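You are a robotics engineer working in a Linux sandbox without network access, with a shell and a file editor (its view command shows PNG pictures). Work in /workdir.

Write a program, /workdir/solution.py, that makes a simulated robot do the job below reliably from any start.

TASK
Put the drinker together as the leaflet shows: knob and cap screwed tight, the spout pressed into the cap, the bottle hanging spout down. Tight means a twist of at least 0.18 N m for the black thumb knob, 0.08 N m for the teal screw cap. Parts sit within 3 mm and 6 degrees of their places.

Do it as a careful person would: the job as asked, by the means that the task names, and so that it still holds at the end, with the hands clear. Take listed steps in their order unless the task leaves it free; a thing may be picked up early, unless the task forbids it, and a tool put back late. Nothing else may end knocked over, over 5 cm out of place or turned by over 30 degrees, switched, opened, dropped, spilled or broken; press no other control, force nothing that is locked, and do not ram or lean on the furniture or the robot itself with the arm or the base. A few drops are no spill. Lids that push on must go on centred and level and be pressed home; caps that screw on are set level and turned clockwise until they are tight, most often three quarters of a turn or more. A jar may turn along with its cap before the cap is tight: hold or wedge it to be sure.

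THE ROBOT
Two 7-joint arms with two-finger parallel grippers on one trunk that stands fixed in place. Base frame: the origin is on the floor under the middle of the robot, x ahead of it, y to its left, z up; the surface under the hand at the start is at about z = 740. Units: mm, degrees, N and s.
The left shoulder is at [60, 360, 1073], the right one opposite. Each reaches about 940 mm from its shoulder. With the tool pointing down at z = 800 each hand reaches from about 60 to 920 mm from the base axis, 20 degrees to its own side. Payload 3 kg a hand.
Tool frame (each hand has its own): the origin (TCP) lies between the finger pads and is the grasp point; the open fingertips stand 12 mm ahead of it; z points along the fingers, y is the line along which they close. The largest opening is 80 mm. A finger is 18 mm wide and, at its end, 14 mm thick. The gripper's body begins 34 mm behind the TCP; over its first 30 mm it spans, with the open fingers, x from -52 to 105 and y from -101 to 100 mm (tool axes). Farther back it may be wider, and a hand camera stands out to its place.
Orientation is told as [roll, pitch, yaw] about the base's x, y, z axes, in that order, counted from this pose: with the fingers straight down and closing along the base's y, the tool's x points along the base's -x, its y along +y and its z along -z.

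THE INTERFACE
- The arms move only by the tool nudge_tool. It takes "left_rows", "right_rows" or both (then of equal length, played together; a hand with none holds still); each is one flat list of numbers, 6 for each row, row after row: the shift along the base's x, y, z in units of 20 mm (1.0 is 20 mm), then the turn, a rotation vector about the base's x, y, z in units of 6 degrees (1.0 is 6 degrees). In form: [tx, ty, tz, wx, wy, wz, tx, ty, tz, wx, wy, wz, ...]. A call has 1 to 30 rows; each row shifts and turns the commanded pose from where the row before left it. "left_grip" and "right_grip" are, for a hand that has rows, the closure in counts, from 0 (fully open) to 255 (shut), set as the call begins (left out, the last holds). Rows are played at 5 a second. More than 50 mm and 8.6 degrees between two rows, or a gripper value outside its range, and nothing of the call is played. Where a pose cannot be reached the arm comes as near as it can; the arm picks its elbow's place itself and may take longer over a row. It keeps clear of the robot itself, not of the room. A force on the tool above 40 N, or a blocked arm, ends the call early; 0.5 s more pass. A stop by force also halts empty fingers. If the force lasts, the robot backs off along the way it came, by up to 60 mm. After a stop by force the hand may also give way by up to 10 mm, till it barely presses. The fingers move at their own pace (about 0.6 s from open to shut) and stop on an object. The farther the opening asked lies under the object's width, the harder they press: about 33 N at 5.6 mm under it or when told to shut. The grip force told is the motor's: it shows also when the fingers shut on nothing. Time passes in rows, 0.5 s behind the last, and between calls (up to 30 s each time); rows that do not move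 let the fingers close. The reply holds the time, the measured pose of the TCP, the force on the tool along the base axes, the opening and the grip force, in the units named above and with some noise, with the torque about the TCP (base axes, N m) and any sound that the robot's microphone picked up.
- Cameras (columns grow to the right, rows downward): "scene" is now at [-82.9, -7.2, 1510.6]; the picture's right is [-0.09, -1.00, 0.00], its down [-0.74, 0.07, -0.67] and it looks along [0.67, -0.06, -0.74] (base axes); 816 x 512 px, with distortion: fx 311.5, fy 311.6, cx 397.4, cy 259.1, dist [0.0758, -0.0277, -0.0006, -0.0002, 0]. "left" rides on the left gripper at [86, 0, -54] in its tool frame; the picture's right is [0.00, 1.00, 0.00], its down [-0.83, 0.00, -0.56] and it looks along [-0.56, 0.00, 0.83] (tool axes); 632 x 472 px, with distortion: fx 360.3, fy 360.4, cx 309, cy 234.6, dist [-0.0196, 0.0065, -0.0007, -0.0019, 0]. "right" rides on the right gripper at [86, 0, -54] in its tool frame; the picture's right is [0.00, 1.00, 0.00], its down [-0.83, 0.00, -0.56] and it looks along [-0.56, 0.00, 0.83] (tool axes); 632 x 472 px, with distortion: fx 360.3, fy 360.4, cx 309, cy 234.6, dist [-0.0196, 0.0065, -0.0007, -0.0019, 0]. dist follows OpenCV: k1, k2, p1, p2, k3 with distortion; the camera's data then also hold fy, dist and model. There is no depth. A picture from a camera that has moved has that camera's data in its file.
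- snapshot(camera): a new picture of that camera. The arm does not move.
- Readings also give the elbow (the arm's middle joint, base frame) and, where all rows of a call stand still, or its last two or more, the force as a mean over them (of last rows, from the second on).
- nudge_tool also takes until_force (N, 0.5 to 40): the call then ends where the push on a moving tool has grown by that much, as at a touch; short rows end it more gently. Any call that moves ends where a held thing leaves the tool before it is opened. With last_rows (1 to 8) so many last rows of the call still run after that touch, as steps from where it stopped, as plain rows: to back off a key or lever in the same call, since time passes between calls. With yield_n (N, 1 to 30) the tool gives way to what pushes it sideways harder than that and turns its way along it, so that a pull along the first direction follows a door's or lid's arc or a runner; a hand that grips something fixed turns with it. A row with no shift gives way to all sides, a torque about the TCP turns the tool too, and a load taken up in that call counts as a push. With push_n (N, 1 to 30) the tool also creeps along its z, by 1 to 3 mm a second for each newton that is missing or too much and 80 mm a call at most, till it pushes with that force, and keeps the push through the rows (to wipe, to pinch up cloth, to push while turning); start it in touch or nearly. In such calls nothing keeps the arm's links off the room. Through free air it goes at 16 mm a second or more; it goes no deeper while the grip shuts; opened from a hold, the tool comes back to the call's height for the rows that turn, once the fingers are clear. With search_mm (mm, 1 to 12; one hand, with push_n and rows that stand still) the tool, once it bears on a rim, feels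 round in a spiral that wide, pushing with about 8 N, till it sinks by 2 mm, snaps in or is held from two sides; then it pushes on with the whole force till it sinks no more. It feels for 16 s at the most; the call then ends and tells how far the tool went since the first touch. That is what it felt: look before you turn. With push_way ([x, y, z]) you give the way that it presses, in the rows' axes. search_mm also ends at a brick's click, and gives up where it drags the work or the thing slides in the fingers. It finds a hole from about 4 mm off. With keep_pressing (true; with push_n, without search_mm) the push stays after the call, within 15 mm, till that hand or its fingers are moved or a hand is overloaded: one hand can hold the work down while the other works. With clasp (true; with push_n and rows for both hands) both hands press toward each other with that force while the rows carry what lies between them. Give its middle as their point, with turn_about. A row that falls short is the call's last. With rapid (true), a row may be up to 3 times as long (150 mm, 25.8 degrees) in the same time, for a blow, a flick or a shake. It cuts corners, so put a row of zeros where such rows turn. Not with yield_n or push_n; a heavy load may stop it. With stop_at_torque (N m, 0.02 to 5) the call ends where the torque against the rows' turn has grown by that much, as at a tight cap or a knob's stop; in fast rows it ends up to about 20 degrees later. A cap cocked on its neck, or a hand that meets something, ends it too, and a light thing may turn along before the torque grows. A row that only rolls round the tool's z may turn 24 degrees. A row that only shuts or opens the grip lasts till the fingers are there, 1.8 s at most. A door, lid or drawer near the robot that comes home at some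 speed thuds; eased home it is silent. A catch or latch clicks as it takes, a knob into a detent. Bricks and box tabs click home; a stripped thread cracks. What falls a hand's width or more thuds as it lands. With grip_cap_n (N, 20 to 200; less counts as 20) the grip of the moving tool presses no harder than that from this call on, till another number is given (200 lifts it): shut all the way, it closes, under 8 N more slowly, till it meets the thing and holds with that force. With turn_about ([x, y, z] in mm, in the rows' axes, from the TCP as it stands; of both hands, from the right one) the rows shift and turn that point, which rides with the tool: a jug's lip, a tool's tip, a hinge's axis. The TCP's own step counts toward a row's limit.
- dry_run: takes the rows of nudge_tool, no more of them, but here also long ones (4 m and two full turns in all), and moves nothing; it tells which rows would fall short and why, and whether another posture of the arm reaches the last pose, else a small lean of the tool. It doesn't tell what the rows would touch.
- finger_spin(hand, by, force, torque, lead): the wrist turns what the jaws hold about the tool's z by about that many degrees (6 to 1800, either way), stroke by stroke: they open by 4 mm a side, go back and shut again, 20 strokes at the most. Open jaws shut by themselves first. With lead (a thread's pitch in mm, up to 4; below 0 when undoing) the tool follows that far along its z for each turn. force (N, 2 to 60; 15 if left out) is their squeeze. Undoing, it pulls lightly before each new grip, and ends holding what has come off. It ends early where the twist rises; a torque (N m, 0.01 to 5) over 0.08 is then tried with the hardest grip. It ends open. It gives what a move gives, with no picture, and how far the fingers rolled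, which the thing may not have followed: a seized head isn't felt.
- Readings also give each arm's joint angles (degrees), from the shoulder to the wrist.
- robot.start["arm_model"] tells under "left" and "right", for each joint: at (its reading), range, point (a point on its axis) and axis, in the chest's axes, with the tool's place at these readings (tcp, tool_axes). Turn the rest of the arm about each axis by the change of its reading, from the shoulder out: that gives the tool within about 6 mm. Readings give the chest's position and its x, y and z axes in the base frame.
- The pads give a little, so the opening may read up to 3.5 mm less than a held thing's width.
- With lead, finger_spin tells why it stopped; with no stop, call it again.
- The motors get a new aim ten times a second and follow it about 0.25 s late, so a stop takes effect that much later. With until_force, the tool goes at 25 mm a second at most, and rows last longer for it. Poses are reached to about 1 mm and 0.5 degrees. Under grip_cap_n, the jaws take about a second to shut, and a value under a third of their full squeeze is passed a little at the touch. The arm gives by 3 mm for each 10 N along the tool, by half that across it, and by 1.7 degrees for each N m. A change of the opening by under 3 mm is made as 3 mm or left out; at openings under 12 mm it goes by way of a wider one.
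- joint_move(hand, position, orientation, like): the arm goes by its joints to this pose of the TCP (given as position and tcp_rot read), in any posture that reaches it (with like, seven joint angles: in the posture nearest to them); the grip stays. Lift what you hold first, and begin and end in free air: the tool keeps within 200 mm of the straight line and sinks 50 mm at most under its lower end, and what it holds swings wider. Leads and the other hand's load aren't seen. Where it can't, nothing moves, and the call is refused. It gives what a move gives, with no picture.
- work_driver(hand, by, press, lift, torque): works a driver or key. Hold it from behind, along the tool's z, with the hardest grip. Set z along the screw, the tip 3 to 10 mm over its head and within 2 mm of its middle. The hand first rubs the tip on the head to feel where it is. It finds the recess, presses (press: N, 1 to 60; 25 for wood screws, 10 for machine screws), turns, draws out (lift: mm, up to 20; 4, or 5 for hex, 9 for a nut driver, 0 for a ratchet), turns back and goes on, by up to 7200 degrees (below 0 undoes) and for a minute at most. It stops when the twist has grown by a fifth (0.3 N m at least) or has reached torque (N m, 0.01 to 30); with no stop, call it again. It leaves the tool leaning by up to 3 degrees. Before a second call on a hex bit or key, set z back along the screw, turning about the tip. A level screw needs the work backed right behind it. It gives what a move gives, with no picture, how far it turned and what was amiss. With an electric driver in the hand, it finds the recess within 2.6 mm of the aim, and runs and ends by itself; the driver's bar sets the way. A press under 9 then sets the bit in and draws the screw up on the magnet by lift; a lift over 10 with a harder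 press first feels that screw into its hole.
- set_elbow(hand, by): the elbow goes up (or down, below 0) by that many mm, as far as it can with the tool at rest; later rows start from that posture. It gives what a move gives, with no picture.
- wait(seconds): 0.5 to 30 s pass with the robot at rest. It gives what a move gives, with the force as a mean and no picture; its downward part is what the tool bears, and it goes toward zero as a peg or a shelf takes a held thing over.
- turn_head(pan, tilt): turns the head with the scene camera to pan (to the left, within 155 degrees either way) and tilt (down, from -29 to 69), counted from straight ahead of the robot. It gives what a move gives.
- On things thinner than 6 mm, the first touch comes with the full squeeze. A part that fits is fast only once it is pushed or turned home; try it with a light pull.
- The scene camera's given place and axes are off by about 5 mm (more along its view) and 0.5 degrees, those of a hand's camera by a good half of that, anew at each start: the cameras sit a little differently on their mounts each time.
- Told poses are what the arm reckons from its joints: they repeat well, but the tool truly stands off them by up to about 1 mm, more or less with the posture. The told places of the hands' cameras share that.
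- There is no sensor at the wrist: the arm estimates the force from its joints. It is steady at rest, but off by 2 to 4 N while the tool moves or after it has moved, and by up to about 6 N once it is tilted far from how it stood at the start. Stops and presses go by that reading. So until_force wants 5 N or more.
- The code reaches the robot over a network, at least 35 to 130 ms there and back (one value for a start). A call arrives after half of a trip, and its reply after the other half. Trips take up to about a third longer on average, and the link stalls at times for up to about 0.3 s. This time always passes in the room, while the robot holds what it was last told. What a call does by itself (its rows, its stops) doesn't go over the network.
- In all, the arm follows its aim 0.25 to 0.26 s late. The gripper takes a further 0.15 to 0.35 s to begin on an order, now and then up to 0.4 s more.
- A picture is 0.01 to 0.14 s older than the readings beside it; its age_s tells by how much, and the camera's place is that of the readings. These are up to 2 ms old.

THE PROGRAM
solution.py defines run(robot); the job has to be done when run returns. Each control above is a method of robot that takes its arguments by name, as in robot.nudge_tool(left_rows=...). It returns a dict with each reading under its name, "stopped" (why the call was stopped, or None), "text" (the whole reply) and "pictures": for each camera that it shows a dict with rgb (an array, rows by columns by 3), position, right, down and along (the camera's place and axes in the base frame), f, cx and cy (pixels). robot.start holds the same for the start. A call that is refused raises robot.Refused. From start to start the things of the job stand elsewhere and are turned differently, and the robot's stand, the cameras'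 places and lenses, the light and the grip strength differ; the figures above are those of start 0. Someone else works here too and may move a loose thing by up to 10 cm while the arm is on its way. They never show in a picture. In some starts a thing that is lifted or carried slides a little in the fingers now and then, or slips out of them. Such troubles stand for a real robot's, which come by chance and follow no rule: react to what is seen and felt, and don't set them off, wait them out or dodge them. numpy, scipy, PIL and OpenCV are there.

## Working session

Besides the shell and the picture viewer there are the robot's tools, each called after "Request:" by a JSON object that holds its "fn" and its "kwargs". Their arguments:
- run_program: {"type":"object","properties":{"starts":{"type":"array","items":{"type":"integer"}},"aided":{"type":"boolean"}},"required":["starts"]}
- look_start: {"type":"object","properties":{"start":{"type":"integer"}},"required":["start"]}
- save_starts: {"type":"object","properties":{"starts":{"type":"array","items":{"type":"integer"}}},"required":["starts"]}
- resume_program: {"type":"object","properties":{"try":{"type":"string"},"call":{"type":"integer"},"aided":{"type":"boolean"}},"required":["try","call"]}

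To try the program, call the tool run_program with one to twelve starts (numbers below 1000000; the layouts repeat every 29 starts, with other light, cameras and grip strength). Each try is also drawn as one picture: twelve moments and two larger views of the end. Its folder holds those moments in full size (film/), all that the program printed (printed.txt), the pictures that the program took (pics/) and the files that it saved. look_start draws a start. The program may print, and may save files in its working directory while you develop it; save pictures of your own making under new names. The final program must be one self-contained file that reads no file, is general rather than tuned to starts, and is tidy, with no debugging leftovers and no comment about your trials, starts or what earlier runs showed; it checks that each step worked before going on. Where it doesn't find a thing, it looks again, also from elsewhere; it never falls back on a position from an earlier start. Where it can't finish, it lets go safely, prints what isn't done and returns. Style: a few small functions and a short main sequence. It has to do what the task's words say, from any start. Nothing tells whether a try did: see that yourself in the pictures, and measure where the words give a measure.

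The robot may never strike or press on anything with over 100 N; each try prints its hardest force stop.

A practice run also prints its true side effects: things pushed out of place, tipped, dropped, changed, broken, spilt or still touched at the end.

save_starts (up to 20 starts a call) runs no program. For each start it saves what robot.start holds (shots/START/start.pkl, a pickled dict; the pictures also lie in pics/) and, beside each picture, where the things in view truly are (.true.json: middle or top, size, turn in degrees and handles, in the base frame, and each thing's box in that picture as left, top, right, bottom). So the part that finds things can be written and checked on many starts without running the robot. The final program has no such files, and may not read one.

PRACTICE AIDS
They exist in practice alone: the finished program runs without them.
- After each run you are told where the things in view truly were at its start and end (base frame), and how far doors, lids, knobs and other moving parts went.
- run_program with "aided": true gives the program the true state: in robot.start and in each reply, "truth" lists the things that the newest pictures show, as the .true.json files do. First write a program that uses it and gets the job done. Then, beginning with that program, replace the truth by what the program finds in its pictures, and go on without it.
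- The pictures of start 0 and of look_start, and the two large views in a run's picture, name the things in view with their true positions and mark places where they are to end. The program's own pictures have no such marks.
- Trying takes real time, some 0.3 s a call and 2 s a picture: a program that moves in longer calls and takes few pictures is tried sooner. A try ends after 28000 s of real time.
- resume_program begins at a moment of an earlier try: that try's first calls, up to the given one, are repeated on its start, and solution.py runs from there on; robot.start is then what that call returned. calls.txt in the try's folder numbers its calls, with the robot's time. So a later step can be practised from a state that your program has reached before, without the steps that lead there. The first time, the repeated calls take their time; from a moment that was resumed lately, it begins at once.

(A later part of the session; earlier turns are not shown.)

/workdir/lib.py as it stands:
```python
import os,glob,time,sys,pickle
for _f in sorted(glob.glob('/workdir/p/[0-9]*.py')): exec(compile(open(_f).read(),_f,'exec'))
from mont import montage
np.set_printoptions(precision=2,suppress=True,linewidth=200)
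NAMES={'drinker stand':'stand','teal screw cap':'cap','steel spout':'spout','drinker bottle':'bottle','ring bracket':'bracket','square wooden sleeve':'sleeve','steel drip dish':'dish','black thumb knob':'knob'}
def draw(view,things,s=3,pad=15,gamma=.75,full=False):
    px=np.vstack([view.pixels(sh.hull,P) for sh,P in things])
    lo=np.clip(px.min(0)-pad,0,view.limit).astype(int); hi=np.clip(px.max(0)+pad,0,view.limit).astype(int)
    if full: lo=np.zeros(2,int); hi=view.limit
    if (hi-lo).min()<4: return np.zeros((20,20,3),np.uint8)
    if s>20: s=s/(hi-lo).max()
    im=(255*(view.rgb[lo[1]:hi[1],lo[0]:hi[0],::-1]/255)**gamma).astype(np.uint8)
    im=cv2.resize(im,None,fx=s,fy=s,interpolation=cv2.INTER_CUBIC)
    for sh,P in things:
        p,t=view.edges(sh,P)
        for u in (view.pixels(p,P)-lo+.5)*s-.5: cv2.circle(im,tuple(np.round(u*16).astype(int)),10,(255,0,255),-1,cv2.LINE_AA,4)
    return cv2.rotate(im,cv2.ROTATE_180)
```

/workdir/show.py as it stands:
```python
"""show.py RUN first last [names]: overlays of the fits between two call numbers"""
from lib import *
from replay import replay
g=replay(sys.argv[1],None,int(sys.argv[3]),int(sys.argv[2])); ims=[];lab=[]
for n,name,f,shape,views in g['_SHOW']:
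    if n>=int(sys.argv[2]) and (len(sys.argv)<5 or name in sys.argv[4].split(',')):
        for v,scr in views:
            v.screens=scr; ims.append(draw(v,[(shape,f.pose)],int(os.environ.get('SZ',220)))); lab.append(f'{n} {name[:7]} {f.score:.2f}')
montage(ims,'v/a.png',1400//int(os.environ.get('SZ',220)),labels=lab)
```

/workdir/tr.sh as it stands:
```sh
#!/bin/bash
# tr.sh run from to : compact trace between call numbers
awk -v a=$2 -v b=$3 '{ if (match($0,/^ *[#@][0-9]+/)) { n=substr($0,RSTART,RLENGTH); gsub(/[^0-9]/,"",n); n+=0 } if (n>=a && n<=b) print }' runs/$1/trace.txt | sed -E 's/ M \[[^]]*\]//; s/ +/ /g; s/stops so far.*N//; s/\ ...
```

```bash
cd /workdir && ./tr.sh 025_start89 105 130 190 | grep -v "judge \(bracket\|sleeve\|bottle\|knob\|cap\|spout\)" | grep "judge\|plan\|TROUB\|grip\|until"; ./tr.sh 025_start93 60 72 330 | grep "judge\|plan\|TROUB\|nudge\|in hand"; SZ=330 timeout 400 python3 show.py runs/025_start89 83 105 dish,stand
```

```text
 @105 judge dish n2 v2 score 0.30 err [0. -0.5 -0.2] tilt 1/0 at [557. 11. 778.]
!! TROUBLE the dish does not sit well
 #106 nudge l [527.1 -7. 921.2] [-0.1 5. 30. ] F [0.3 0.8 0.1] op 59.2 {'left_grip': 66} 
 #107 nudge r [519.7 -395. 1106.9] [0. 0.1 0. ] F [0.9 -0.5 -1.1] op 80.0 {'right_grip': 0} 
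 @113 judge dish n1 v2 score 0.30 err [-0.4 0.2 0.7] tilt 1/0 at [557. 11. 778.]
 @120 judge dish n5 v2 score 0.28 err [-0.4 -0.3 0.3] tilt 1/0 at [557. 11. 778.]
 plan dish right cost 24.5 w39 at [0.8 0. 15.9] dir [-0.3 0. -1. ]
 #121 nudge r [519.4 -394.8 1106.8] [-0.1 0. 0. ] F [-0.3 -0.1 -1.4] op 49.0 {'right_grip': 98} 
 @126 judge dish n1 v1 score 0.27 err [0.7 0. 0.1] tilt 1/0 at [557. 11. 778.]
 #128 nudge r [556.6 11.5 786.1] [-0.2 15.3 135.1] F [0.8 0.1 -1.3] op 49.0 {'until_force': 8} 
 #129 nudge r [556.5 11.6 786.4] [-0.3 15.3 135. ] F [-3.4 -1.9 3.4] op 45.2 {'right_grip': 255} 
!! TROUBLE the fingers did not close on the dish as they should
 #130 nudge l [520.1 405.2 1107. ] [-0.1 0.2 -0.1] F [-0.7 1.5 1.2] op 69.1 {'left_grip': 34} 
 #60 nudge l [463.7 63. 801.3] [0.2 14.5 -104.8] F [0.3 0.4 -1. ] op 37.4 
 @62 judge dish n0 v1 score 0.33 err [-0.2 -0.8 -0.8] tilt 1/0 at [464. 64. 794.]
 in hand dish: origin [-3.6 -0. 14.7] change [-0.2 -0. -0.3] turn [-0. -0.3 -0. ]
 #63 nudge l [463.2 63.7 891.4] [0.1 14.5 -104.8] F [-1.7 0.3 0. ] op 37.4 
 @67 judge dish n0 v1 score 0.28 err [-0.9 -0.1 -0.8] tilt 0/1 at [458. -90. 800.]
 in hand dish: origin [-3.6 0. 14.6] change [-0.1 0. -0.1] turn [-0.1 -0.2 -0. ]
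 @67 judge stand n1 v1 score 0.41 err [-0.4 0.4 0.4] tilt 0/0 at [473. -90. 814.]
 #69 nudge l [456.3 -90.3 788.6] [0. 15.4 -135.2] F [1.1 0.7 1.8] op 37.4 {'until_force': 6} row 9: touch
 #70 nudge l [460.4 -84.4 788.7] [-0.1 15.6 -134.8] F [1. 0.5 2.8] op 37.4 {'push_n': 10, 'push_way': [-0.0, -0.0, -1.0], 'search_mm': 4} the left tool went since the first touch: [3.6, 6.3, 0.0] | row 1: the force on the tool passed its limit at 40 N (the readings are from after the stop); the commanded pose is now the measured
 #71 nudge l [460.1 -84.2 788.7] [-0.1 15.5 -134.8] F [0.5 0.2 0.5] op 37.4 {'until_force': 6} row 2: touch
!! TROUBLE the dish does not go into its place
 #72 nudge r [472.8 -445.6 1106.5] [-0.1 0. 0. ] F [-0.8 0.3 0.8] op 79.7 {'right_grip': 0} 
Trouble: the dish does not sit well
```

View /workdir/v/a.png

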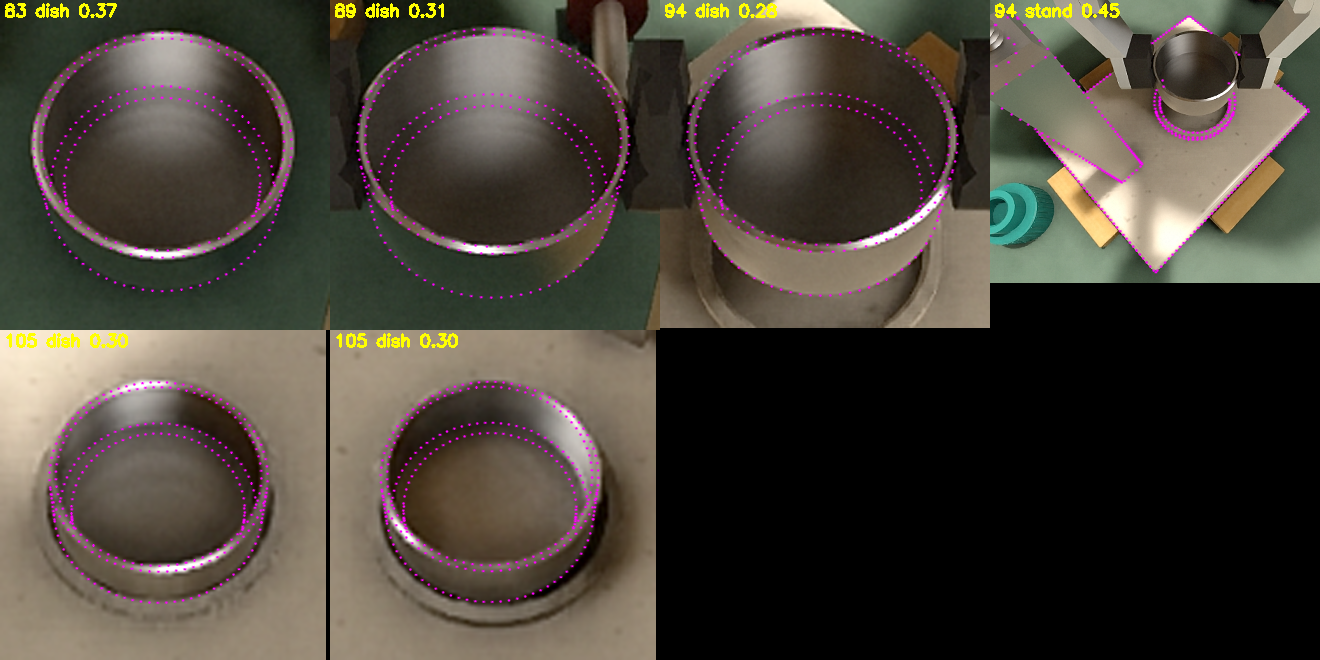

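```bash
cd /workdir && wc -l p/*.py && cat p/6_job.py
```

```text
  204 p/1_geo.py
  107 p/2_kit.py
   53 p/3_chain.py
  378 p/4_see.py
  346 p/5_robot.py
  436 p/6_job.py
 1524 total


# ---------------------------------------------------------------- taking and setting down

PLAY, HOVER = 10, 30
FIRM, STANDING, HELD = [2, 2, 1, 0.01, 0.01, 0.7], [2, 2, 0.3, 0.3, 0.3, 3], [2, 2, 2, 1, 1, 1]
Plan = namedtuple("Plan", "cost arm grasp pose")
NO_PLAN = Plan(np.inf, None, None, None)


def axial(name, way=-1):
    """The grasps of a part with the tool along its axis, from its top or (1) from its foot; the best one first."""
    return sorted((grasp for grasp in PARTS[name].grasps if way * grasp.pose[2, 2] > 0.99), key=lambda g: g.cost)


def holds(name, poses, grasp):
    """The tool poses that hold a part so at these poses, without those that come from the side or from below."""
    tools = (np.reshape(poses, (-1, 1, 4, 4)) @ PARTS[name].twins @ grasp.pose).reshape(-1, 4, 4)
    return tools[tools[:, 2, 2] < -0.3]


def plan(cell, name, goals, grasps=None, arms=None):
    """The best arm and grasp to take a part and, if there are goals, to set it at one of them."""
    grasps, best = grasps or PARTS[name].grasps, NO_PLAN
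    costs = [grasp.cost for grasp in grasps] + cell.whim(len(grasps))
    for n in np.argsort(costs):
        grasp, opening = grasps[n], grasps[n].width + PLAY
        takes = holds(name, cell.places[name], grasp)
        puts = None if goals is None else holds(name, goals, grasp)
        if (not len(takes) or goals is not None and not len(puts)
                or fingers(grasp.width + 3).gap(grasp.pose[None], SHAPES[name], SAME)[0] < 0.5):
            continue
        for arm in arms or [arm for arm in cell.arms if not arm.load]:
            cost, pose = arm.choose(takes, opening, arm.obstacles(), costs[n], best.cost)
            if pose is not None and goals is not None:
                cost = arm.choose(puts, opening, arm.obstacles([name]), cost, best.cost).cost
            if cost < best.cost:
                best = Plan(cost, arm, grasp, pose)
    return best


def inspect(arm, view):
    """Measures how the load sits in the fingers."""
    score, pose = in_hand(SHAPES[arm.load], arm.pose, arm.grasp.pose, arm.cell.screened([view], arm.load))
    if score < 0.5 * FOUND:
        raise Trouble(f"the {arm.load} is not held as it should be")
    arm.grasp = arm.grasp._replace(pose=inv(pose) @ arm.pose)


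def clasp(arm, name, grasp, pose):
    """Shuts the fingers on a part that has this pose."""
    arm.grip(0)
    if not grasp.width - 4 < arm.read("opening") < grasp.width + 2:
        raise Trouble(f"the fingers did not close on the {name} as they should")
    x, _, z = (inv(pose @ grasp.pose) @ arm.pose)[:3, 3]
    arm.load, arm.grasp = name, grasp._replace(pose=grasp.pose @ shift(x, 0, z))


def close_in(arm, name, grasp, tool, spread):
    """From a pose drawn back from the tool pose: looks again, goes in and grips."""
    score, pose = judge(SHAPES[name], [tool @ inv(grasp.pose)], arm.cell.screened([arm.look()], name), spread)
    if score < 0.75 * FOUND:
        raise Trouble(f"the {name} is no longer where it was")
    arm.jump(backed(pose @ grasp.pose, 22))
    if arm.line(pose @ grasp.pose, step=4, until_force=8):
        raise Trouble(f"the fingers met something on their way to the {name}")
    clasp(arm, name, grasp, pose)


def take(cell, name, way):
    """Picks a part up as planned; returns the arm that holds it."""
    _, arm, grasp, tool = way
    arm.grip(grasp.width + PLAY)
    arm.travel(backed(tool, HOVER))
    close_in(arm, name, grasp, tool, STANDING)
    del cell.places[name]
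    arm.line(backed(arm.aim, HOVER), step=10)
    inspect(arm, arm.look())
    return arm


def setting(arm, name, goals, grasp):
    """The best tool pose to set a part at one of the goals with this grasp, or None."""
    return arm.choose(holds(name, goals, grasp), grasp.width + PLAY, arm.obstacles()).pose


def bring(arm, goals, lift):
    """Carries the load to a place above one of the goals; returns that goal."""
    tool = setting(arm, arm.load, goals, arm.grasp)
    if tool is None:
        raise Trouble(f"there is no room to set the {arm.load} down")
    arm.travel(backed(tool, lift))
    return tool @ inv(arm.grasp.pose)


def align(arm, goal, base, place, offset, spread):
    """Brings the load to an offset from its goal on the base, by pictures of both; returns the goal as seen."""
    seat = inv(place) @ goal
    for _ in range(3):
        view = arm.look()
        inspect(arm, view)
        score, seen = judge(SHAPES[base], [place], arm.cell.screened([view], base), spread)
        if score < 0.5 * FOUND:
            raise Trouble(f"the {base} is no longer where it was")
        miss = inv(arm.load_pose) @ shift(*offset) @ seen @ seat
        arm.jump(shift(*offset) @ seen @ seat @ arm.grasp.pose)
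        if norm(miss[:3, 3]) < 6 and norm(rotvec(miss)) < 3:
            break
    return seen @ seat


def advance(arm, goal, way=-UP, slack=2.0):
    """Moves the load along a way until it touches at its goal; on a rim, it feels for the hole."""
    for _ in range(3):
        arm.line(shift(*((goal - arm.load_pose)[:3, 3] @ way + 2) * way) @ arm.aim, step=2.5, until_force=6)
        miss = (goal - arm.load_pose)[:3, 3]
        if norm(np.cross(miss, way)) > 5:
            break
        if miss @ way < slack:
            return
        arm.play(STILL, push_n=10, push_way=way.tolist(), search_mm=4)
        arm.aim = arm.pose
    raise Trouble(f"the {arm.load} does not go into its place")


def let_go(arm):
    arm.cell.places[arm.load], arm.load = arm.load_pose, None
    arm.grip(arm.grasp.width + PLAY)
    arm.line(backed(arm.aim, HOVER), step=10)


def free_places(cell, name):
    """Poses in which a part can rest in its usual way, at a roomy place that both arms reach."""
    spots = carry(cell.stand, np.stack(np.meshgrid(range(-110, 91, 20), range(-260, 261, 20), 10), -1).reshape(-1, 3))
    room = np.min([shape.distance(carry(inv(pose), spots)) for shape, pose in cell.obstacles(["floor", name])], 0)
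    x, y, _ = spots[np.argmax(np.minimum(room, 75) - 0.12 * norm(spots[:, :2] - [520, 0]) + cell.whim(len(spots)))]
    shape, lie = SHAPES[name], PARTS[name].rests[0]
    return np.array([settle(shape, shift(x, y) @ yaw @ shift(*-shape.middle(lie)) @ lie, cell.stand)
                     for yaw in (yaws(45) if lie[2, 2] < 0.99 else [SAME])])


def hold_out(arm):
    """Holds the load out level toward the other arm, above a free part of the board."""
    x, y, z = arm.cell.stand[:3, 3]
    spot = shift(min(x - 30, 580), y - np.copysign(150, y) + 60 * arm.sign, z + 265)
    poses = spot @ turn(x=90 * arm.sign) @ ROUND
    tool = arm.choose(poses, 80, arm.obstacles(), 8 * np.abs(poses[:, 2, 1]) + arm.cell.whim(len(poses))).pose
    if tool is None:
        raise Trouble(f"the {arm.load} cannot be held out")
    arm.travel(tool)
    inspect(arm, arm.look())


def meet(giver, grasps):
    """The other hand takes hold of the giver's load too."""
    hold_out(giver)
    name, taker, best = giver.load, giver.other, NO_PLAN
    for grasp in sorted(grasps, key=lambda grasp: grasp.cost):
        tools = giver.load_pose @ PARTS[name].twins @ grasp.pose
        costs = grasp.cost + 10 * np.abs(tools[:, :3, 1] @ giver.pose[:3, 1]) + 50 * (tools[:, 2, 2] < -0.3)
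        cost, tool = taker.choose(tools, grasp.width + PLAY, taker.obstacles(together=True), costs, best.cost)
        if cost < best.cost:
            best = Plan(cost, taker, grasp, tool)
    if best.pose is None:
        raise Trouble(f"the other hand cannot take the {name}")
    taker.grip(best.grasp.width + 2 * PLAY)
    taker.travel(backed(best.pose, 130), together=True)
    taker.jump(backed(best.pose, 50))
    close_in(taker, name, best.grasp, best.pose, HELD)
    return taker


def withdraw(arm):
    """Opens a hand whose load the other one holds, and draws it back."""
    arm.load = None
    arm.grip(arm.grasp.width + 2 * PLAY)
    arm.line(backed(arm.aim, 110))
    return arm.other


def set_down(arm):
    """Sets the load at a roomy place, the usual way up; through the other hand if it is held upside down."""
    cell, name = arm.cell, arm.load
    goals = free_places(cell, name)
    if setting(arm, name, goals, arm.grasp) is None:
        meet(arm, [grasp for grasp in PARTS[name].grasps
                   if (goals[0] @ grasp.pose)[2, 2] < -0.8 and setting(arm.other, name, goals, grasp) is not None])
        arm = withdraw(arm)
    tool = shift(z=-4) @ bring(arm, goals, 100) @ arm.grasp.pose
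    for _ in range(3):
        if not arm.line(tool, step=3, until_force=6) or arm.pose[2, 3] < tool[2, 3] + 8:
            break
    let_go(arm)


def rearrange(cell, name):
    way = plan(cell, name, free_places(cell, name))
    way = way if way.arm else plan(cell, name, None)
    if not way.arm:
        raise Trouble(f"there is no way to take the {name}")
    set_down(take(cell, name, way))


def fetch(cell, name, goal, grasps=None, arms=None):
    """Takes a part so that it can be set at the goal; returns the arm that holds it."""
    for _ in range(3):
        locate(cell, name)
        way = plan(cell, name, goal, grasps, arms)
        if way.arm:
            return take(cell, name, way)
        rearrange(cell, name)
    raise Trouble(f"the {name} cannot be taken the right way")


def spin(arm, by, torque, lead):
    """Turns what is between the fingers clockwise and ends open; returns whether the twist rose to the torque."""
    arm.load = None
    stopped = arm.order("finger_spin", hand=arm.side, by=by, torque=torque, lead=lead)
    arm.aim = arm.pose
    return "twist" in (stopped or "")


# ---------------------------------------------------------------- the job

ATTEMPTS = 6


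def check_seat(arm, name, goal, base="stand"):
    """Looks from two sides whether a part that was let go sits at its goal on the base."""
    cell, shape, seat = arm.cell, SHAPES[name], inv(arm.cell.places[base]) @ goal
    views = close_views(cell, name, arm)
    score, pose = judge(shape, [goal, cell.places[name]], views, [1, 1, 2, 3, 3, 3])
    if score < FOUND:
        raise Trouble(f"the {name} is not in its place")
    cell.places[name] = pose
    goal = refine(SHAPES[base], cell.places[base], cell.screened(views, base), FIRM).pose @ seat
    if norm(shape.middle(pose) - shape.middle(goal)) > 2.2 or angle(pose[:3, 2], goal[:3, 2]) > 4:
        raise Trouble(f"the {name} does not sit well")
    cell.places[name] = goal


def mount(cell, name, seat, lifts, base="stand", grasps=None):
    """Lowers a part onto its seat on the base, lining it up at each of the heights above that."""
    goal = cell.places[base] @ seat
    arm = cell.holder(name) or fetch(cell, name, goal, grasps)
    above = bring(arm, goal, lifts[0] + 2)
    for lift in lifts:
        goal = align(arm, above, base, cell.places[base], lift * UP, FIRM)
    advance(arm, goal)
    let_go(arm)
    check_seat(arm, name, goal, base)


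def fit_part(name, seat, lifts, base, cell):
    mount(cell, name, seat, lifts, base)
    cell.loose.remove(name)


def screw_knob(cell):
    seat = shift(POST_X, 0, BRACKET_TOP)
    if cell.attempt:
        locate(cell, "knob")
    if "knob" not in cell.places or norm((cell.places["knob"] - cell.stand @ seat)[:3, 3]) > 8:
        mount(cell, "knob", shift(POST_X, 0, THREAD_START), [15], grasps=axial("knob"))
    _, arm, grasp, tool = plan(cell, "knob", None, axial("knob")[:1])
    if not arm:
        raise Trouble("the knob is out of reach")
    arm.grip(grasp.width + PLAY)
    arm.travel(backed(tool, HOVER))
    close_in(arm, "knob", grasp, tool, STANDING)
    tight = any(spin(arm, 720, 0.24, STUD_PITCH) for _ in range(4))
    spin(arm, 30, 0.3, STUD_PITCH)
    arm.line(backed(arm.aim, HOVER), step=10)
    check_seat(arm, "knob", cell.stand @ seat)
    if not tight:
        raise Trouble("the knob does not come tight")
    cell.loose.remove("knob")


def join(arm, whole, *parts):
    """From now on the parts count as a whole, which the arm holds."""
    for name in parts:
        arm.cell.loose.remove(name)
        arm.cell.places.pop(name, None)
    arm.cell.loose.append(whole)
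    arm.load = whole


def spout_arm(cell):
    """The arm on the spout's side."""
    if "spout" not in cell.places:
        locate(cell, "spout")
    return max(cell.arms, key=lambda arm: arm.sign * cell.places["spout"][1, 3])


def stand_bottle(cell, arm):
    """Sees to it that the bottle stands upright, with room for the arm's hand to turn above it."""
    grasp = axial("capped bottle")[0]
    for _ in range(3):
        locate(cell, "bottle")
        tools = cell.places["bottle"] @ ROUND @ grasp.pose
        if tools[0, 2, 2] < -0.99 and arm.choose(tools, 45, arm.obstacles()).cost < 12:
            if min(shape.gap(tools, *obstacle).min() for shape in (HAND, fingers(45))
                   for obstacle in arm.obstacles(["bottle"])) > 6:
                return
        rearrange(cell, "bottle")
    raise Trouble("the bottle cannot be stood clear")


def start_cap(cell):
    """Screws the cap onto the standing bottle until that turns along, and lifts the bottle by it."""
    arm, grasp = spout_arm(cell), axial("capped bottle")[0]
    stand_bottle(cell, arm)
    fetch(cell, "cap", cell.places["bottle"] @ shift(z=CAP_ON_NECK), axial("cap"), [arm])
    goal = bring(arm, cell.places["bottle"] @ shift(z=CAP_ON_NECK), 25)
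    goal = align(arm, goal, "bottle", cell.places["bottle"], 18 * UP, STANDING)
    advance(arm, goal)
    bottle, cell.places["cap"] = goal @ shift(z=-CAP_ON_NECK), arm.load_pose
    spin(arm, 450, 0.1, NECK_PITCH)
    tools = bottle @ yaws(1) @ grasp.pose
    arm.jump(tools[np.argmax(tools[:, :3, 0] @ arm.pose[:3, 0])])
    clasp(arm, "cap", axial("cap")[0], arm.aim @ inv(axial("cap")[0].pose))
    del cell.places["cap"]
    arm.line(backed(arm.aim, HOVER), step=10)
    views = cell.screened([arm.look()], "bottle")
    stayed, came = (judge(SHAPES["bottle"], [pose], views, STANDING) for pose in (bottle, shift(z=HOVER) @ bottle))
    if stayed.score > max(came.score, FOUND):
        raise Trouble("the cap has not caught the thread")
    join(arm, "capped bottle", "bottle", "cap")
    arm.grasp = grasp
    inspect(arm, views[0])


def hold_both_ends(cell, name):
    """One hand holds the bottle by its cap and the other by its foot; returns the first."""
    arm = cell.holder(name) or fetch(cell, name, None, axial(name)[:1], [spout_arm(cell)])
    if arm.by_foot:
        return meet(arm, axial(name)[:1])
    return meet(arm, axial(name, 1)[:1]).other


def screw_cap(cell):
    if "cap" in cell.loose:
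        start_cap(cell)
    arm = hold_both_ends(cell, "capped bottle")
    tight = spin(arm, 1080, 0.18, NECK_PITCH)
    holder = withdraw(arm)
    if not tight:
        raise Trouble("the cap does not come tight")
    join(holder, "shut bottle", "capped bottle")


def push_in(arm, bottle):
    """Presses the spout into the cap till it snaps; if that is not heard, a light pull has to show it fast."""
    out, arm.cell.sounds = bottle[:3, 2], ""
    tools = bottle @ shift(z=SPOUT_PRESSED) @ ROUND @ arm.grasp.pose
    costs = 20 * tools[:, 2, 2] + arm.cell.whim(len(tools))
    tool = arm.choose(shift(*20 * out) @ tools, 20, arm.obstacles(together=True), costs).pose
    if tool is None:
        raise Trouble("the spout cannot be brought to the cap")
    arm.travel(shift(*50 * out) @ tool, together=True)
    try:
        arm.jump(tool)
        goal = align(arm, shift(*-20 * out) @ tool @ inv(arm.grasp.pose), "shut bottle", bottle, 14 * out, HELD)
        advance(arm, goal, -out, 3.5)
        arm.line(shift(*-30 * out) @ arm.aim, step=2, until_force=22)
        arm.line(goal @ arm.grasp.pose, step=3)
        if "snap" not in arm.cell.sounds and not arm.line(shift(*20 * out) @ arm.aim, step=2, until_force=5):
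            raise Trouble("the spout does not snap in")
    except Trouble:
        arm.line(shift(*70 * out) @ arm.aim, step=10)
        raise


def press_spout(cell):
    """One hand holds the bottle by its foot while the other, holding the spout by its tube, presses it in."""
    holder = cell.holder("shut bottle") or withdraw(hold_both_ends(cell, "shut bottle"))
    arm = fetch(cell, "spout", None, [grasp for grasp in PARTS["spout"].grasps if grasp.pose[2, 0] < -0.99][:1])
    hold_out(holder)
    push_in(arm, holder.load_pose)
    join(holder, "whole bottle", "shut bottle", "spout")
    withdraw(arm)


STEPS = {
    "find the kit": get_bearings,
    "set the dish into its ring": partial(fit_part, "dish", shift(RING_X, 0, BASE_TOP), [19], "stand"),
    "slide the sleeve over the post": partial(fit_part, "sleeve", shift(POST_X, 0, BASE_TOP), [108], "stand"),
    "set the bracket on the post": partial(fit_part, "bracket", shift(POST_X, 0, SLEEVE_TOP), [52], "stand"),
    "screw the knob tight": screw_knob,
    "screw the cap tight": screw_cap,
    "press the spout into the cap": press_spout,
    "hang the bottle": partial(fit_part, "whole bottle", shift(RING_X - POST_X, 0, BRACKET_TOP - SLEEVE_TOP + SHOULDER)
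                               @ DOWN, [75, 33], "bracket"),
}


def free_hands(cell, keep_bottle=True):
    """Opens and draws back the empty hands, and sets down what the others hold."""
    for arm in cell.arms:
        arm.aim = arm.pose
        if not arm.load:
            arm.grip(arm.read("opening") + PLAY)
            if norm((arm.pose - arm.other.pose)[:3, 3]) < 180 and arm.other.load:
                arm.line(backed(arm.aim, 110))
    for arm in sorted(cell.arms, key=lambda arm: arm.by_foot):
        if arm.load and not (keep_bottle and arm.by_foot):
            set_down(arm)


def persist(cell, step):
    """Tries a step until it works; returns whether it did."""
    for cell.attempt in range(ATTEMPTS):
        try:
            if cell.attempt:
                free_hands(cell)
            step(cell)
            return True
        except Trouble as trouble:
            print(f"Trouble: {trouble}")
    return False


def retire(cell):
    free_hands(cell, keep_bottle=False)
    for arm in cell.arms:
        arm.park()


def run(robot):
    cell, todo = Cell(robot), list(STEPS)
    while todo and persist(cell, STEPS[todo[0]]):
        todo.pop(0)
    if not persist(cell, retire):
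        todo.append("clear the hands")
    print("Not done: " + ", ".join(todo) if todo else "The drinker is put together.")
```

```bash
cd /workdir && cat p/5_robot.py
```

```text
# ---------------------------------------------------------------- the arms

STILL = [[0.0] * 6]
CEILING = Shape(100, air=[Box(0, 110, 400, 600)])
Choice = namedtuple("Choice", "cost pose")
NO_CHOICE = Choice(np.inf, None)


def viewing(target, distance, yaw=0, pitch=0):
    """The tool pose whose camera looks at the target."""
    return shift(*target) @ turn(z=yaw) @ turn(y=pitch) @ DOWN @ shift(*-distance * CAMERA[:3, 2] - CAMERA[:3, 3])


def backed(pose, by):
    """A tool pose drawn back from its work: upward, or along the tool where that lies about level."""
    return shift(z=by) @ pose if pose[2, 2] < -0.3 else pose @ shift(z=-by)


class Arm:
    def __init__(self, cell, side):
        self.cell, self.side, self.sign = cell, side, 1 if side == "left" else -1
        start = cell.readings
        self.chain = Chain(start["arm_model"][side], frame(start["chest position"], start["chest axes"]))
        self.mount, self.green = SAME, None
        self.aim, self.load, self.grasp = self.pose, None, None

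    def read(self, name):
        return self.cell.readings[f"{self.side}_{name}"]

    @property
    def other(self):
        return self.cell.arms[self.sign > 0]

    @property
    def pose(self):
        axes = Rotation.from_euler("xyz", self.read("tcp_rot"), degrees=True).as_matrix().T
        return frame(self.read("position"), axes) @ DOWN

    @property
    def load_pose(self):
        return self.pose @ inv(self.grasp.pose)

    @property
    def by_foot(self):
        """Whether the hand holds the bottle from its foot."""
        return "bottle" in (self.load or "") and self.grasp.pose[2, 2] > 0.99

    def bodies(self, opening=None):
        """Hand, fingers and load in the tool's frame; given an opening, the empty hand so far open."""
        load = [(SHAPES[self.load], inv(self.grasp.pose))] if self.load and opening is None else []
        return [(HAND, SAME), (fingers(round(opening or self.read("opening"))), SAME)] + load

    def obstacles(self, without=(), together=False):
        other = [(shape, self.other.pose @ pose) for shape, pose in self.other.bodies()] if together else []
        return self.cell.obstacles(without) + other

    def gaps(self, poses, joints, bodies, obstacles):
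        """How far the bodies and the forearm keep from each obstacle: obstacles by poses."""
        tools, points, _ = self.chain.forward(joints)
        spine = np.concatenate([np.linspace(points[:, 3], points[:, 5], 6, axis=1), points[:, 6:]], 1)
        spine = spine + (poses - tools)[:, None, :3, 3]
        return np.array([np.min([shape.gap(poses @ local, other, place) for shape, local in bodies]
                                + [other.distance(carry(inv(place), spine)).min(1) - 70], 0)
                         for other, place in obstacles])

    def choose(self, poses, opening, obstacles, costs=0.0, limit=np.inf):
        """The pose that is best reached and has most room, on its way in too."""
        crossing = -self.sign * poses[:, 1, 3]
        costs = costs + 0.02 * np.maximum(crossing, 0)
        usable = (costs < limit) & (crossing < 260)
        if not usable.any():
            return NO_CHOICE
        poses, best = poses[usable], Choice(limit, None)
        joints, room = self.chain.solve(poses)
        costs = (costs[usable] + 0.3 * np.maximum(25 - room, 0) + 0.01 * np.abs(joints[:, 6] - EASY_POSTURE[6])
                 + np.where(room < 3, np.inf, 0))
        soft = np.array([shape is not FLOOR for shape, _ in obstacles])
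        for n in np.argsort(costs):
            if costs[n] >= best.cost - 0.3:
                break
            for backs in (0,), (0, 10, 24, 45, 75, 120):
                way = np.array([backed(poses[n], by) for by in backs])
                gaps = self.gaps(way, np.tile(joints[n], (len(way), 1)), self.bodies(opening), obstacles).min(1)
                cost = costs[n] + np.sum(np.maximum(8 - gaps[soft], 0) ** 2) / 4
                if gaps.min() < 0.9 or cost >= best.cost:
                    break
            else:
                best = Choice(cost, poses[n])
        return best if best.pose is not None else NO_CHOICE

    def order(self, control, **arguments):
        """Calls one of the robot's controls; returns why it was stopped, if so."""
        try:
            self.cell.readings = getattr(self.cell.robot, control)(**arguments)
        except self.cell.robot.Refused as refusal:
            raise Refusal(f"{control} was refused: {refusal}") from refusal
        self.cell.sounds += self.cell.readings.get("heard") or ""
        for arm in self.cell.arms:
            if arm.load and arm.read("opening") < 0.6 * arm.grasp.width:
                name, arm.load, arm.aim, self.aim = arm.load, None, arm.pose, self.pose
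                raise Trouble(f"the {name} slipped out of the fingers")
        return self.cell.readings["stopped"]

    def play(self, rows, **options):
        """Plays rows of (shift in mm, turn in degrees); returns why they were stopped, if so."""
        flat = (np.array(rows) / [20, 20, 20, 6, 6, 6]).ravel().tolist()
        return self.order("nudge_tool", **{f"{self.side}_rows": flat}, **options)

    def line(self, goal, step=30, **options):
        """Goes straight to a pose; returns why it stopped short, if so."""
        way = np.r_[(goal - self.aim)[:3, 3], rotvec(goal @ inv(self.aim))]
        count = int(min(30, np.ceil(max(norm(way[:3]) / step, norm(way[3:]) / 8, 1))))
        stopped = self.play([way / count] * count, **options)
        self.aim = self.pose if stopped else goal
        return stopped

    def jump(self, goal, joints=None):
        """Goes to a pose by the joints, which is the more exact way. Without joint angles, it keeps its posture."""
        stopped = self.order("joint_move", hand=self.side, position=goal[:3, 3].tolist(),
                             orientation=roll_pitch_yaw(goal @ DOWN),
                             like=self.read("joint angles") if joints is None else joints.tolist())
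        self.aim = self.pose if stopped else goal
        if stopped:
            raise Trouble(f"the {self.side} arm was stopped on its way")

    def follow(self, poses, path, stride):
        """Goes along poses by their joint angles, or by rows where the robot finds no way for the joints."""
        for n in range(stride, len(poses), stride):
            try:
                self.jump(poses[n], path[n])
            except Refusal:
                for pose in poses[n - stride + 1:n + 1]:
                    if self.line(pose) or norm((self.pose - pose)[:3, 3]) > 10:
                        raise Trouble(f"the {self.side} arm cannot follow its way") from None
                self.jump(poses[n])

    def travel(self, goal, together=False):
        """Rises, crosses over the things on the table and comes down to a pose. The other arm makes room first."""
        if not together:
            self.other.park()
        obstacles = self.obstacles(together=together) + [(CEILING, self.cell.stand)]
        final = self.chain.solve(goal[None])[0][0]
        for height in self.cell.stand[2, 3] + np.arange(135, 450, 20):
            start, end = (shift(z=max(0, height - pose[2, 3])) @ pose for pose in (self.aim, goal))
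            joints, room = self.chain.approach(np.array([start, end]), np.array([self.read("joint angles"), final]))
            rises = start[2, 3] > self.aim[2, 3] + 1
            path = np.linspace(joints[0] if rises else self.read("joint angles"), joints[1], 13)
            poses = self.chain.forward(path)[0]
            if room[1] >= 0 and self.gaps(poses, path, self.bodies(), obstacles).min() > 8:
                break
        else:
            raise Trouble(f"the {self.side} arm has no clear way")
        if rises and self.line(start):
            raise Trouble(f"the {self.side} arm was stopped as it rose")
        sags = poses[:, 2, 3].min() < min(start[2, 3], end[2, 3]) - 25
        self.follow(np.vstack([poses[:-1], end[None]]), path, 4 if sags else 12)
        if end[2, 3] > goal[2, 3]:
            self.jump(goal, final)

    def park(self):
        """Waits at its own side: high up, or with a load low over the middle of the table."""
        x, y, z = self.cell.stand[:3, 3]
        x, z = (x, z + 215) if self.load else (min(x, 520), z + 350)
        rest = shift(x, y / 2 + 400 * self.sign, z) @ DOWN
        if norm((rest - self.aim)[:3, 3]) > 30:
            self.travel(rest, together=True)

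    def grip(self, opening):
        self.play(STILL, **{f"{self.side}_grip": int(np.clip(255 * (1 - opening / 80), 0, 255))})

    def look(self):
        self.order("wait", seconds=0.5)
        picture = self.cell.robot.snapshot(camera=self.side)["pictures"][self.side]
        hands = [(fingers(round(arm.read("opening")) + 2), arm.pose) for arm in self.cell.arms]
        return View(picture, self.pose @ CAMERA @ self.mount, self.green, hands)


# ---------------------------------------------------------------- what is where

FOUND = 0.2


class Cell:
    """The robot and what it knows of the things before it."""

    def __init__(self, robot):
        self.robot, self.readings = robot, robot.start
        self.arms = [Arm(self, side) for side in ("left", "right")]
        self.places, self.attempt, self.sounds = {}, 0, ""
        self.loose = ["bracket", "sleeve", "bottle", "dish", "knob", "cap", "spout"]
        self.set_board(shift(450, 0, TABLE_HEIGHT + BOARD_THICKNESS))

    @property
    def stand(self):
        return self.places["stand"]

    def set_board(self, pose):
        self.places.update(floor=pose, fixtures=pose, stand=pose)

    def holder(self, name):
        return next((arm for arm in self.arms if arm.load == name), None)

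    def whim(self, count):
        """Extra costs that make each new attempt at a step choose otherwise."""
        return 4 * min(self.attempt, 2) * np.random.default_rng(self.attempt).random(count)

    def obstacles(self, without=()):
        return [(SHAPES[name], pose) for name, pose in self.places.items() if name not in without]

    def screened(self, views, *without):
        """The views, with all known things but the named ones marked as standing in the way."""
        loads = [(SHAPES[arm.load], arm.load_pose) for arm in self.arms if arm.load and arm.load not in without]
        for view in views:
            view.screens[2:] = self.obstacles(("floor", *without)) + loads
        return views


def overview(cell, arm, x, y):
    """Takes an arm's camera high over this place on the board."""
    target = carry(cell.stand, np.array([[x + 80, y, 0]]))[0]
    poses = [viewing(target, distance, 0, pitch) for distance in (480, 430, 380) for pitch in (22, 14, 6)]
    choice = arm.choose(np.array(poses), 80, arm.obstacles(), 2.0 * np.arange(len(poses)))
    if choice.pose is None:
        raise Trouble(f"the {arm.side} arm cannot get over the board")
    arm.travel(choice.pose, together=abs((choice.pose - arm.other.aim)[1, 3]) > 340)


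def look_round(cell):
    """Finds the board with the head's camera."""
    for arm in cell.arms:
        arm.park()
    for head in (None, (0, 45), (25, 45), (-25, 45), (0, 30), (0, 60)):
        if head:
            cell.arms[0].order("turn_head", pan=head[0], tilt=head[1])
        picture = cell.robot.snapshot(camera="scene")["pictures"]["scene"]
        axes = [picture[name] for name in ("right", "down", "along")]
        share, board = find_board(View(picture, frame(picture["position"], axes)))
        if share > 0.68:
            return board
    raise Trouble("the board was not found")


def sight_pads(arm):
    """Measures from the finger pads where a hand's camera sits, and from the board how it sees colours."""
    arm.mount, sightings = SAME, []
    for opening in (25, 70):
        arm.grip(opening)
        sightings.append((arm.look(), arm.pose, arm.read("opening")))
    share, arm.mount = find_pads(sightings)
    if share < 0.55:
        raise Trouble(f"the {arm.side} camera does not see its fingers")
    for view, _, _ in sightings:
        view.pose = view.pose @ arm.mount
        view.green = arm.green = board_green(view, arm.cell.stand)
    return sightings


def get_bearings(cell):
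    """Finds the stand, the leaflet and the parts, and calibrates the hands' cameras on the stand."""
    cell.set_board(look_round(cell))
    sightings = []
    for arm in cell.arms:
        overview(cell, arm, -30 * cell.attempt, 180 * arm.sign)
        sightings.append(sight_pads(arm))
    views = [pair[-1][0] for pair in sightings]
    score, stand = find_stand(views, cell.stand)
    if score < FOUND:
        raise Trouble("the stand was not found")
    cell.set_board(stand)
    leaflet = find_leaflet(views, stand)
    if leaflet is not None:
        cell.places["leaflet"] = leaflet
    find_loose_parts(cell, views)
    for arm, pair, view in zip(cell.arms, sightings, views):
        near = close_views(cell, "stand", arm, 3, 55)
        error, stand = calibrate(pair, cell.screened([view], "stand") + near, cell.stand)
        arm.mount = arm.mount @ error
        cell.set_board(stand)


def find_loose_parts(cell, views):
    """Looks for each loose part where it was, and else all over the table."""
    for name in cell.loose:
        if not cell.holder(name):
            before, fit = cell.places.pop(name, None), Fit(0, None)
            if before is not None:
                fit = Fit(judge(SHAPES[name], [before], cell.screened(views), AT_REST).score, before)
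            if fit.score < 1.5 * FOUND:
                fit = best_of([Fit(max(fit.score, 0.7 * FOUND), before),
                               find(PARTS[name], cell.screened(views), cell.stand)])
            if fit.pose is not None:
                cell.places[name] = fit.pose


def survey(cell, attempt):
    """Looks over the whole table from two places, other ones at each attempt."""
    free, views = [arm for arm in cell.arms if not arm.load], []
    x, y = [(0, 180), (-70, 60), (50, 300), (50, 60), (-70, 300)][attempt % 5]
    for arm, y in zip(free * 2, (y, y if len(free) > 1 else y - 220)):
        overview(cell, arm, x, y * arm.sign)
        views.append(arm.look())
    find_loose_parts(cell, views)


def close_views(cell, name, arm=None, count=2, spacing=45):
    """Near views of a thing, from sides `spacing` degrees apart and as little hidden as can be."""
    shape, pose = SHAPES[name], cell.places[name]
    middle, points = shape.middle(pose), carry(pose, shape.hull[::3])
    angles = [(yaw, pitch) for yaw in range(0, 360, 30) for pitch in (-10, 5, 20)]
    poses = np.array([viewing(middle, 235, yaw, pitch) for yaw, pitch in angles])
    eyes = (poses @ CAMERA)[:, :3, 3]
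    hidden = [np.any([other.hides(carry(inv(place), points), carry(inv(place), eye[None])[0])
                      for other, place in cell.obstacles(["floor", name])], 0).mean() for eye in eyes]
    costs, views = 60 * np.array(hidden) + 0.1 * np.abs(np.array(angles)[:, 1] - 5) + cell.whim(len(poses)), []
    arm = arm or max((arm for arm in cell.arms if not arm.load), key=lambda arm: arm.sign * middle[1])
    for _ in range(count):
        choice = arm.choose(poses, arm.read("opening"), arm.obstacles(), costs)
        if choice.pose is None:
            raise Trouble(f"the {name} is out of reach")
        arm.travel(choice.pose)
        views.append(arm.look())
        apart = angle(unit(eyes - middle), unit(views[-1].eye - middle))
        costs = costs + 0.6 * np.maximum(spacing - apart, 0)
    return cell.screened(views, name)


def measure(cell, name, views):
    """Fits a part to near views of the place where it was seen, in whichever way it lies there."""
    part, before = PARTS[name], cell.places[name]
    poses = [pose for view in views for pose in guesses(
        view, part.shape, part.rests, view.pixels(part.shape.middle(before)[None])[0], cell.stand, 5)]
    return judge_resting(part, [before] + poses, views, cell.stand)


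def locate(cell, name):
    """Measures where a loose part lies. If it is not where it was, the table is searched for it."""
    for attempt in range(6):
        survey(cell, attempt)
        if name in cell.places:
            score, cell.places[name] = measure(cell, name, close_views(cell, name))
            if score > FOUND:
                return
            del cell.places[name]
    raise Trouble(f"the {name} was not found")
```

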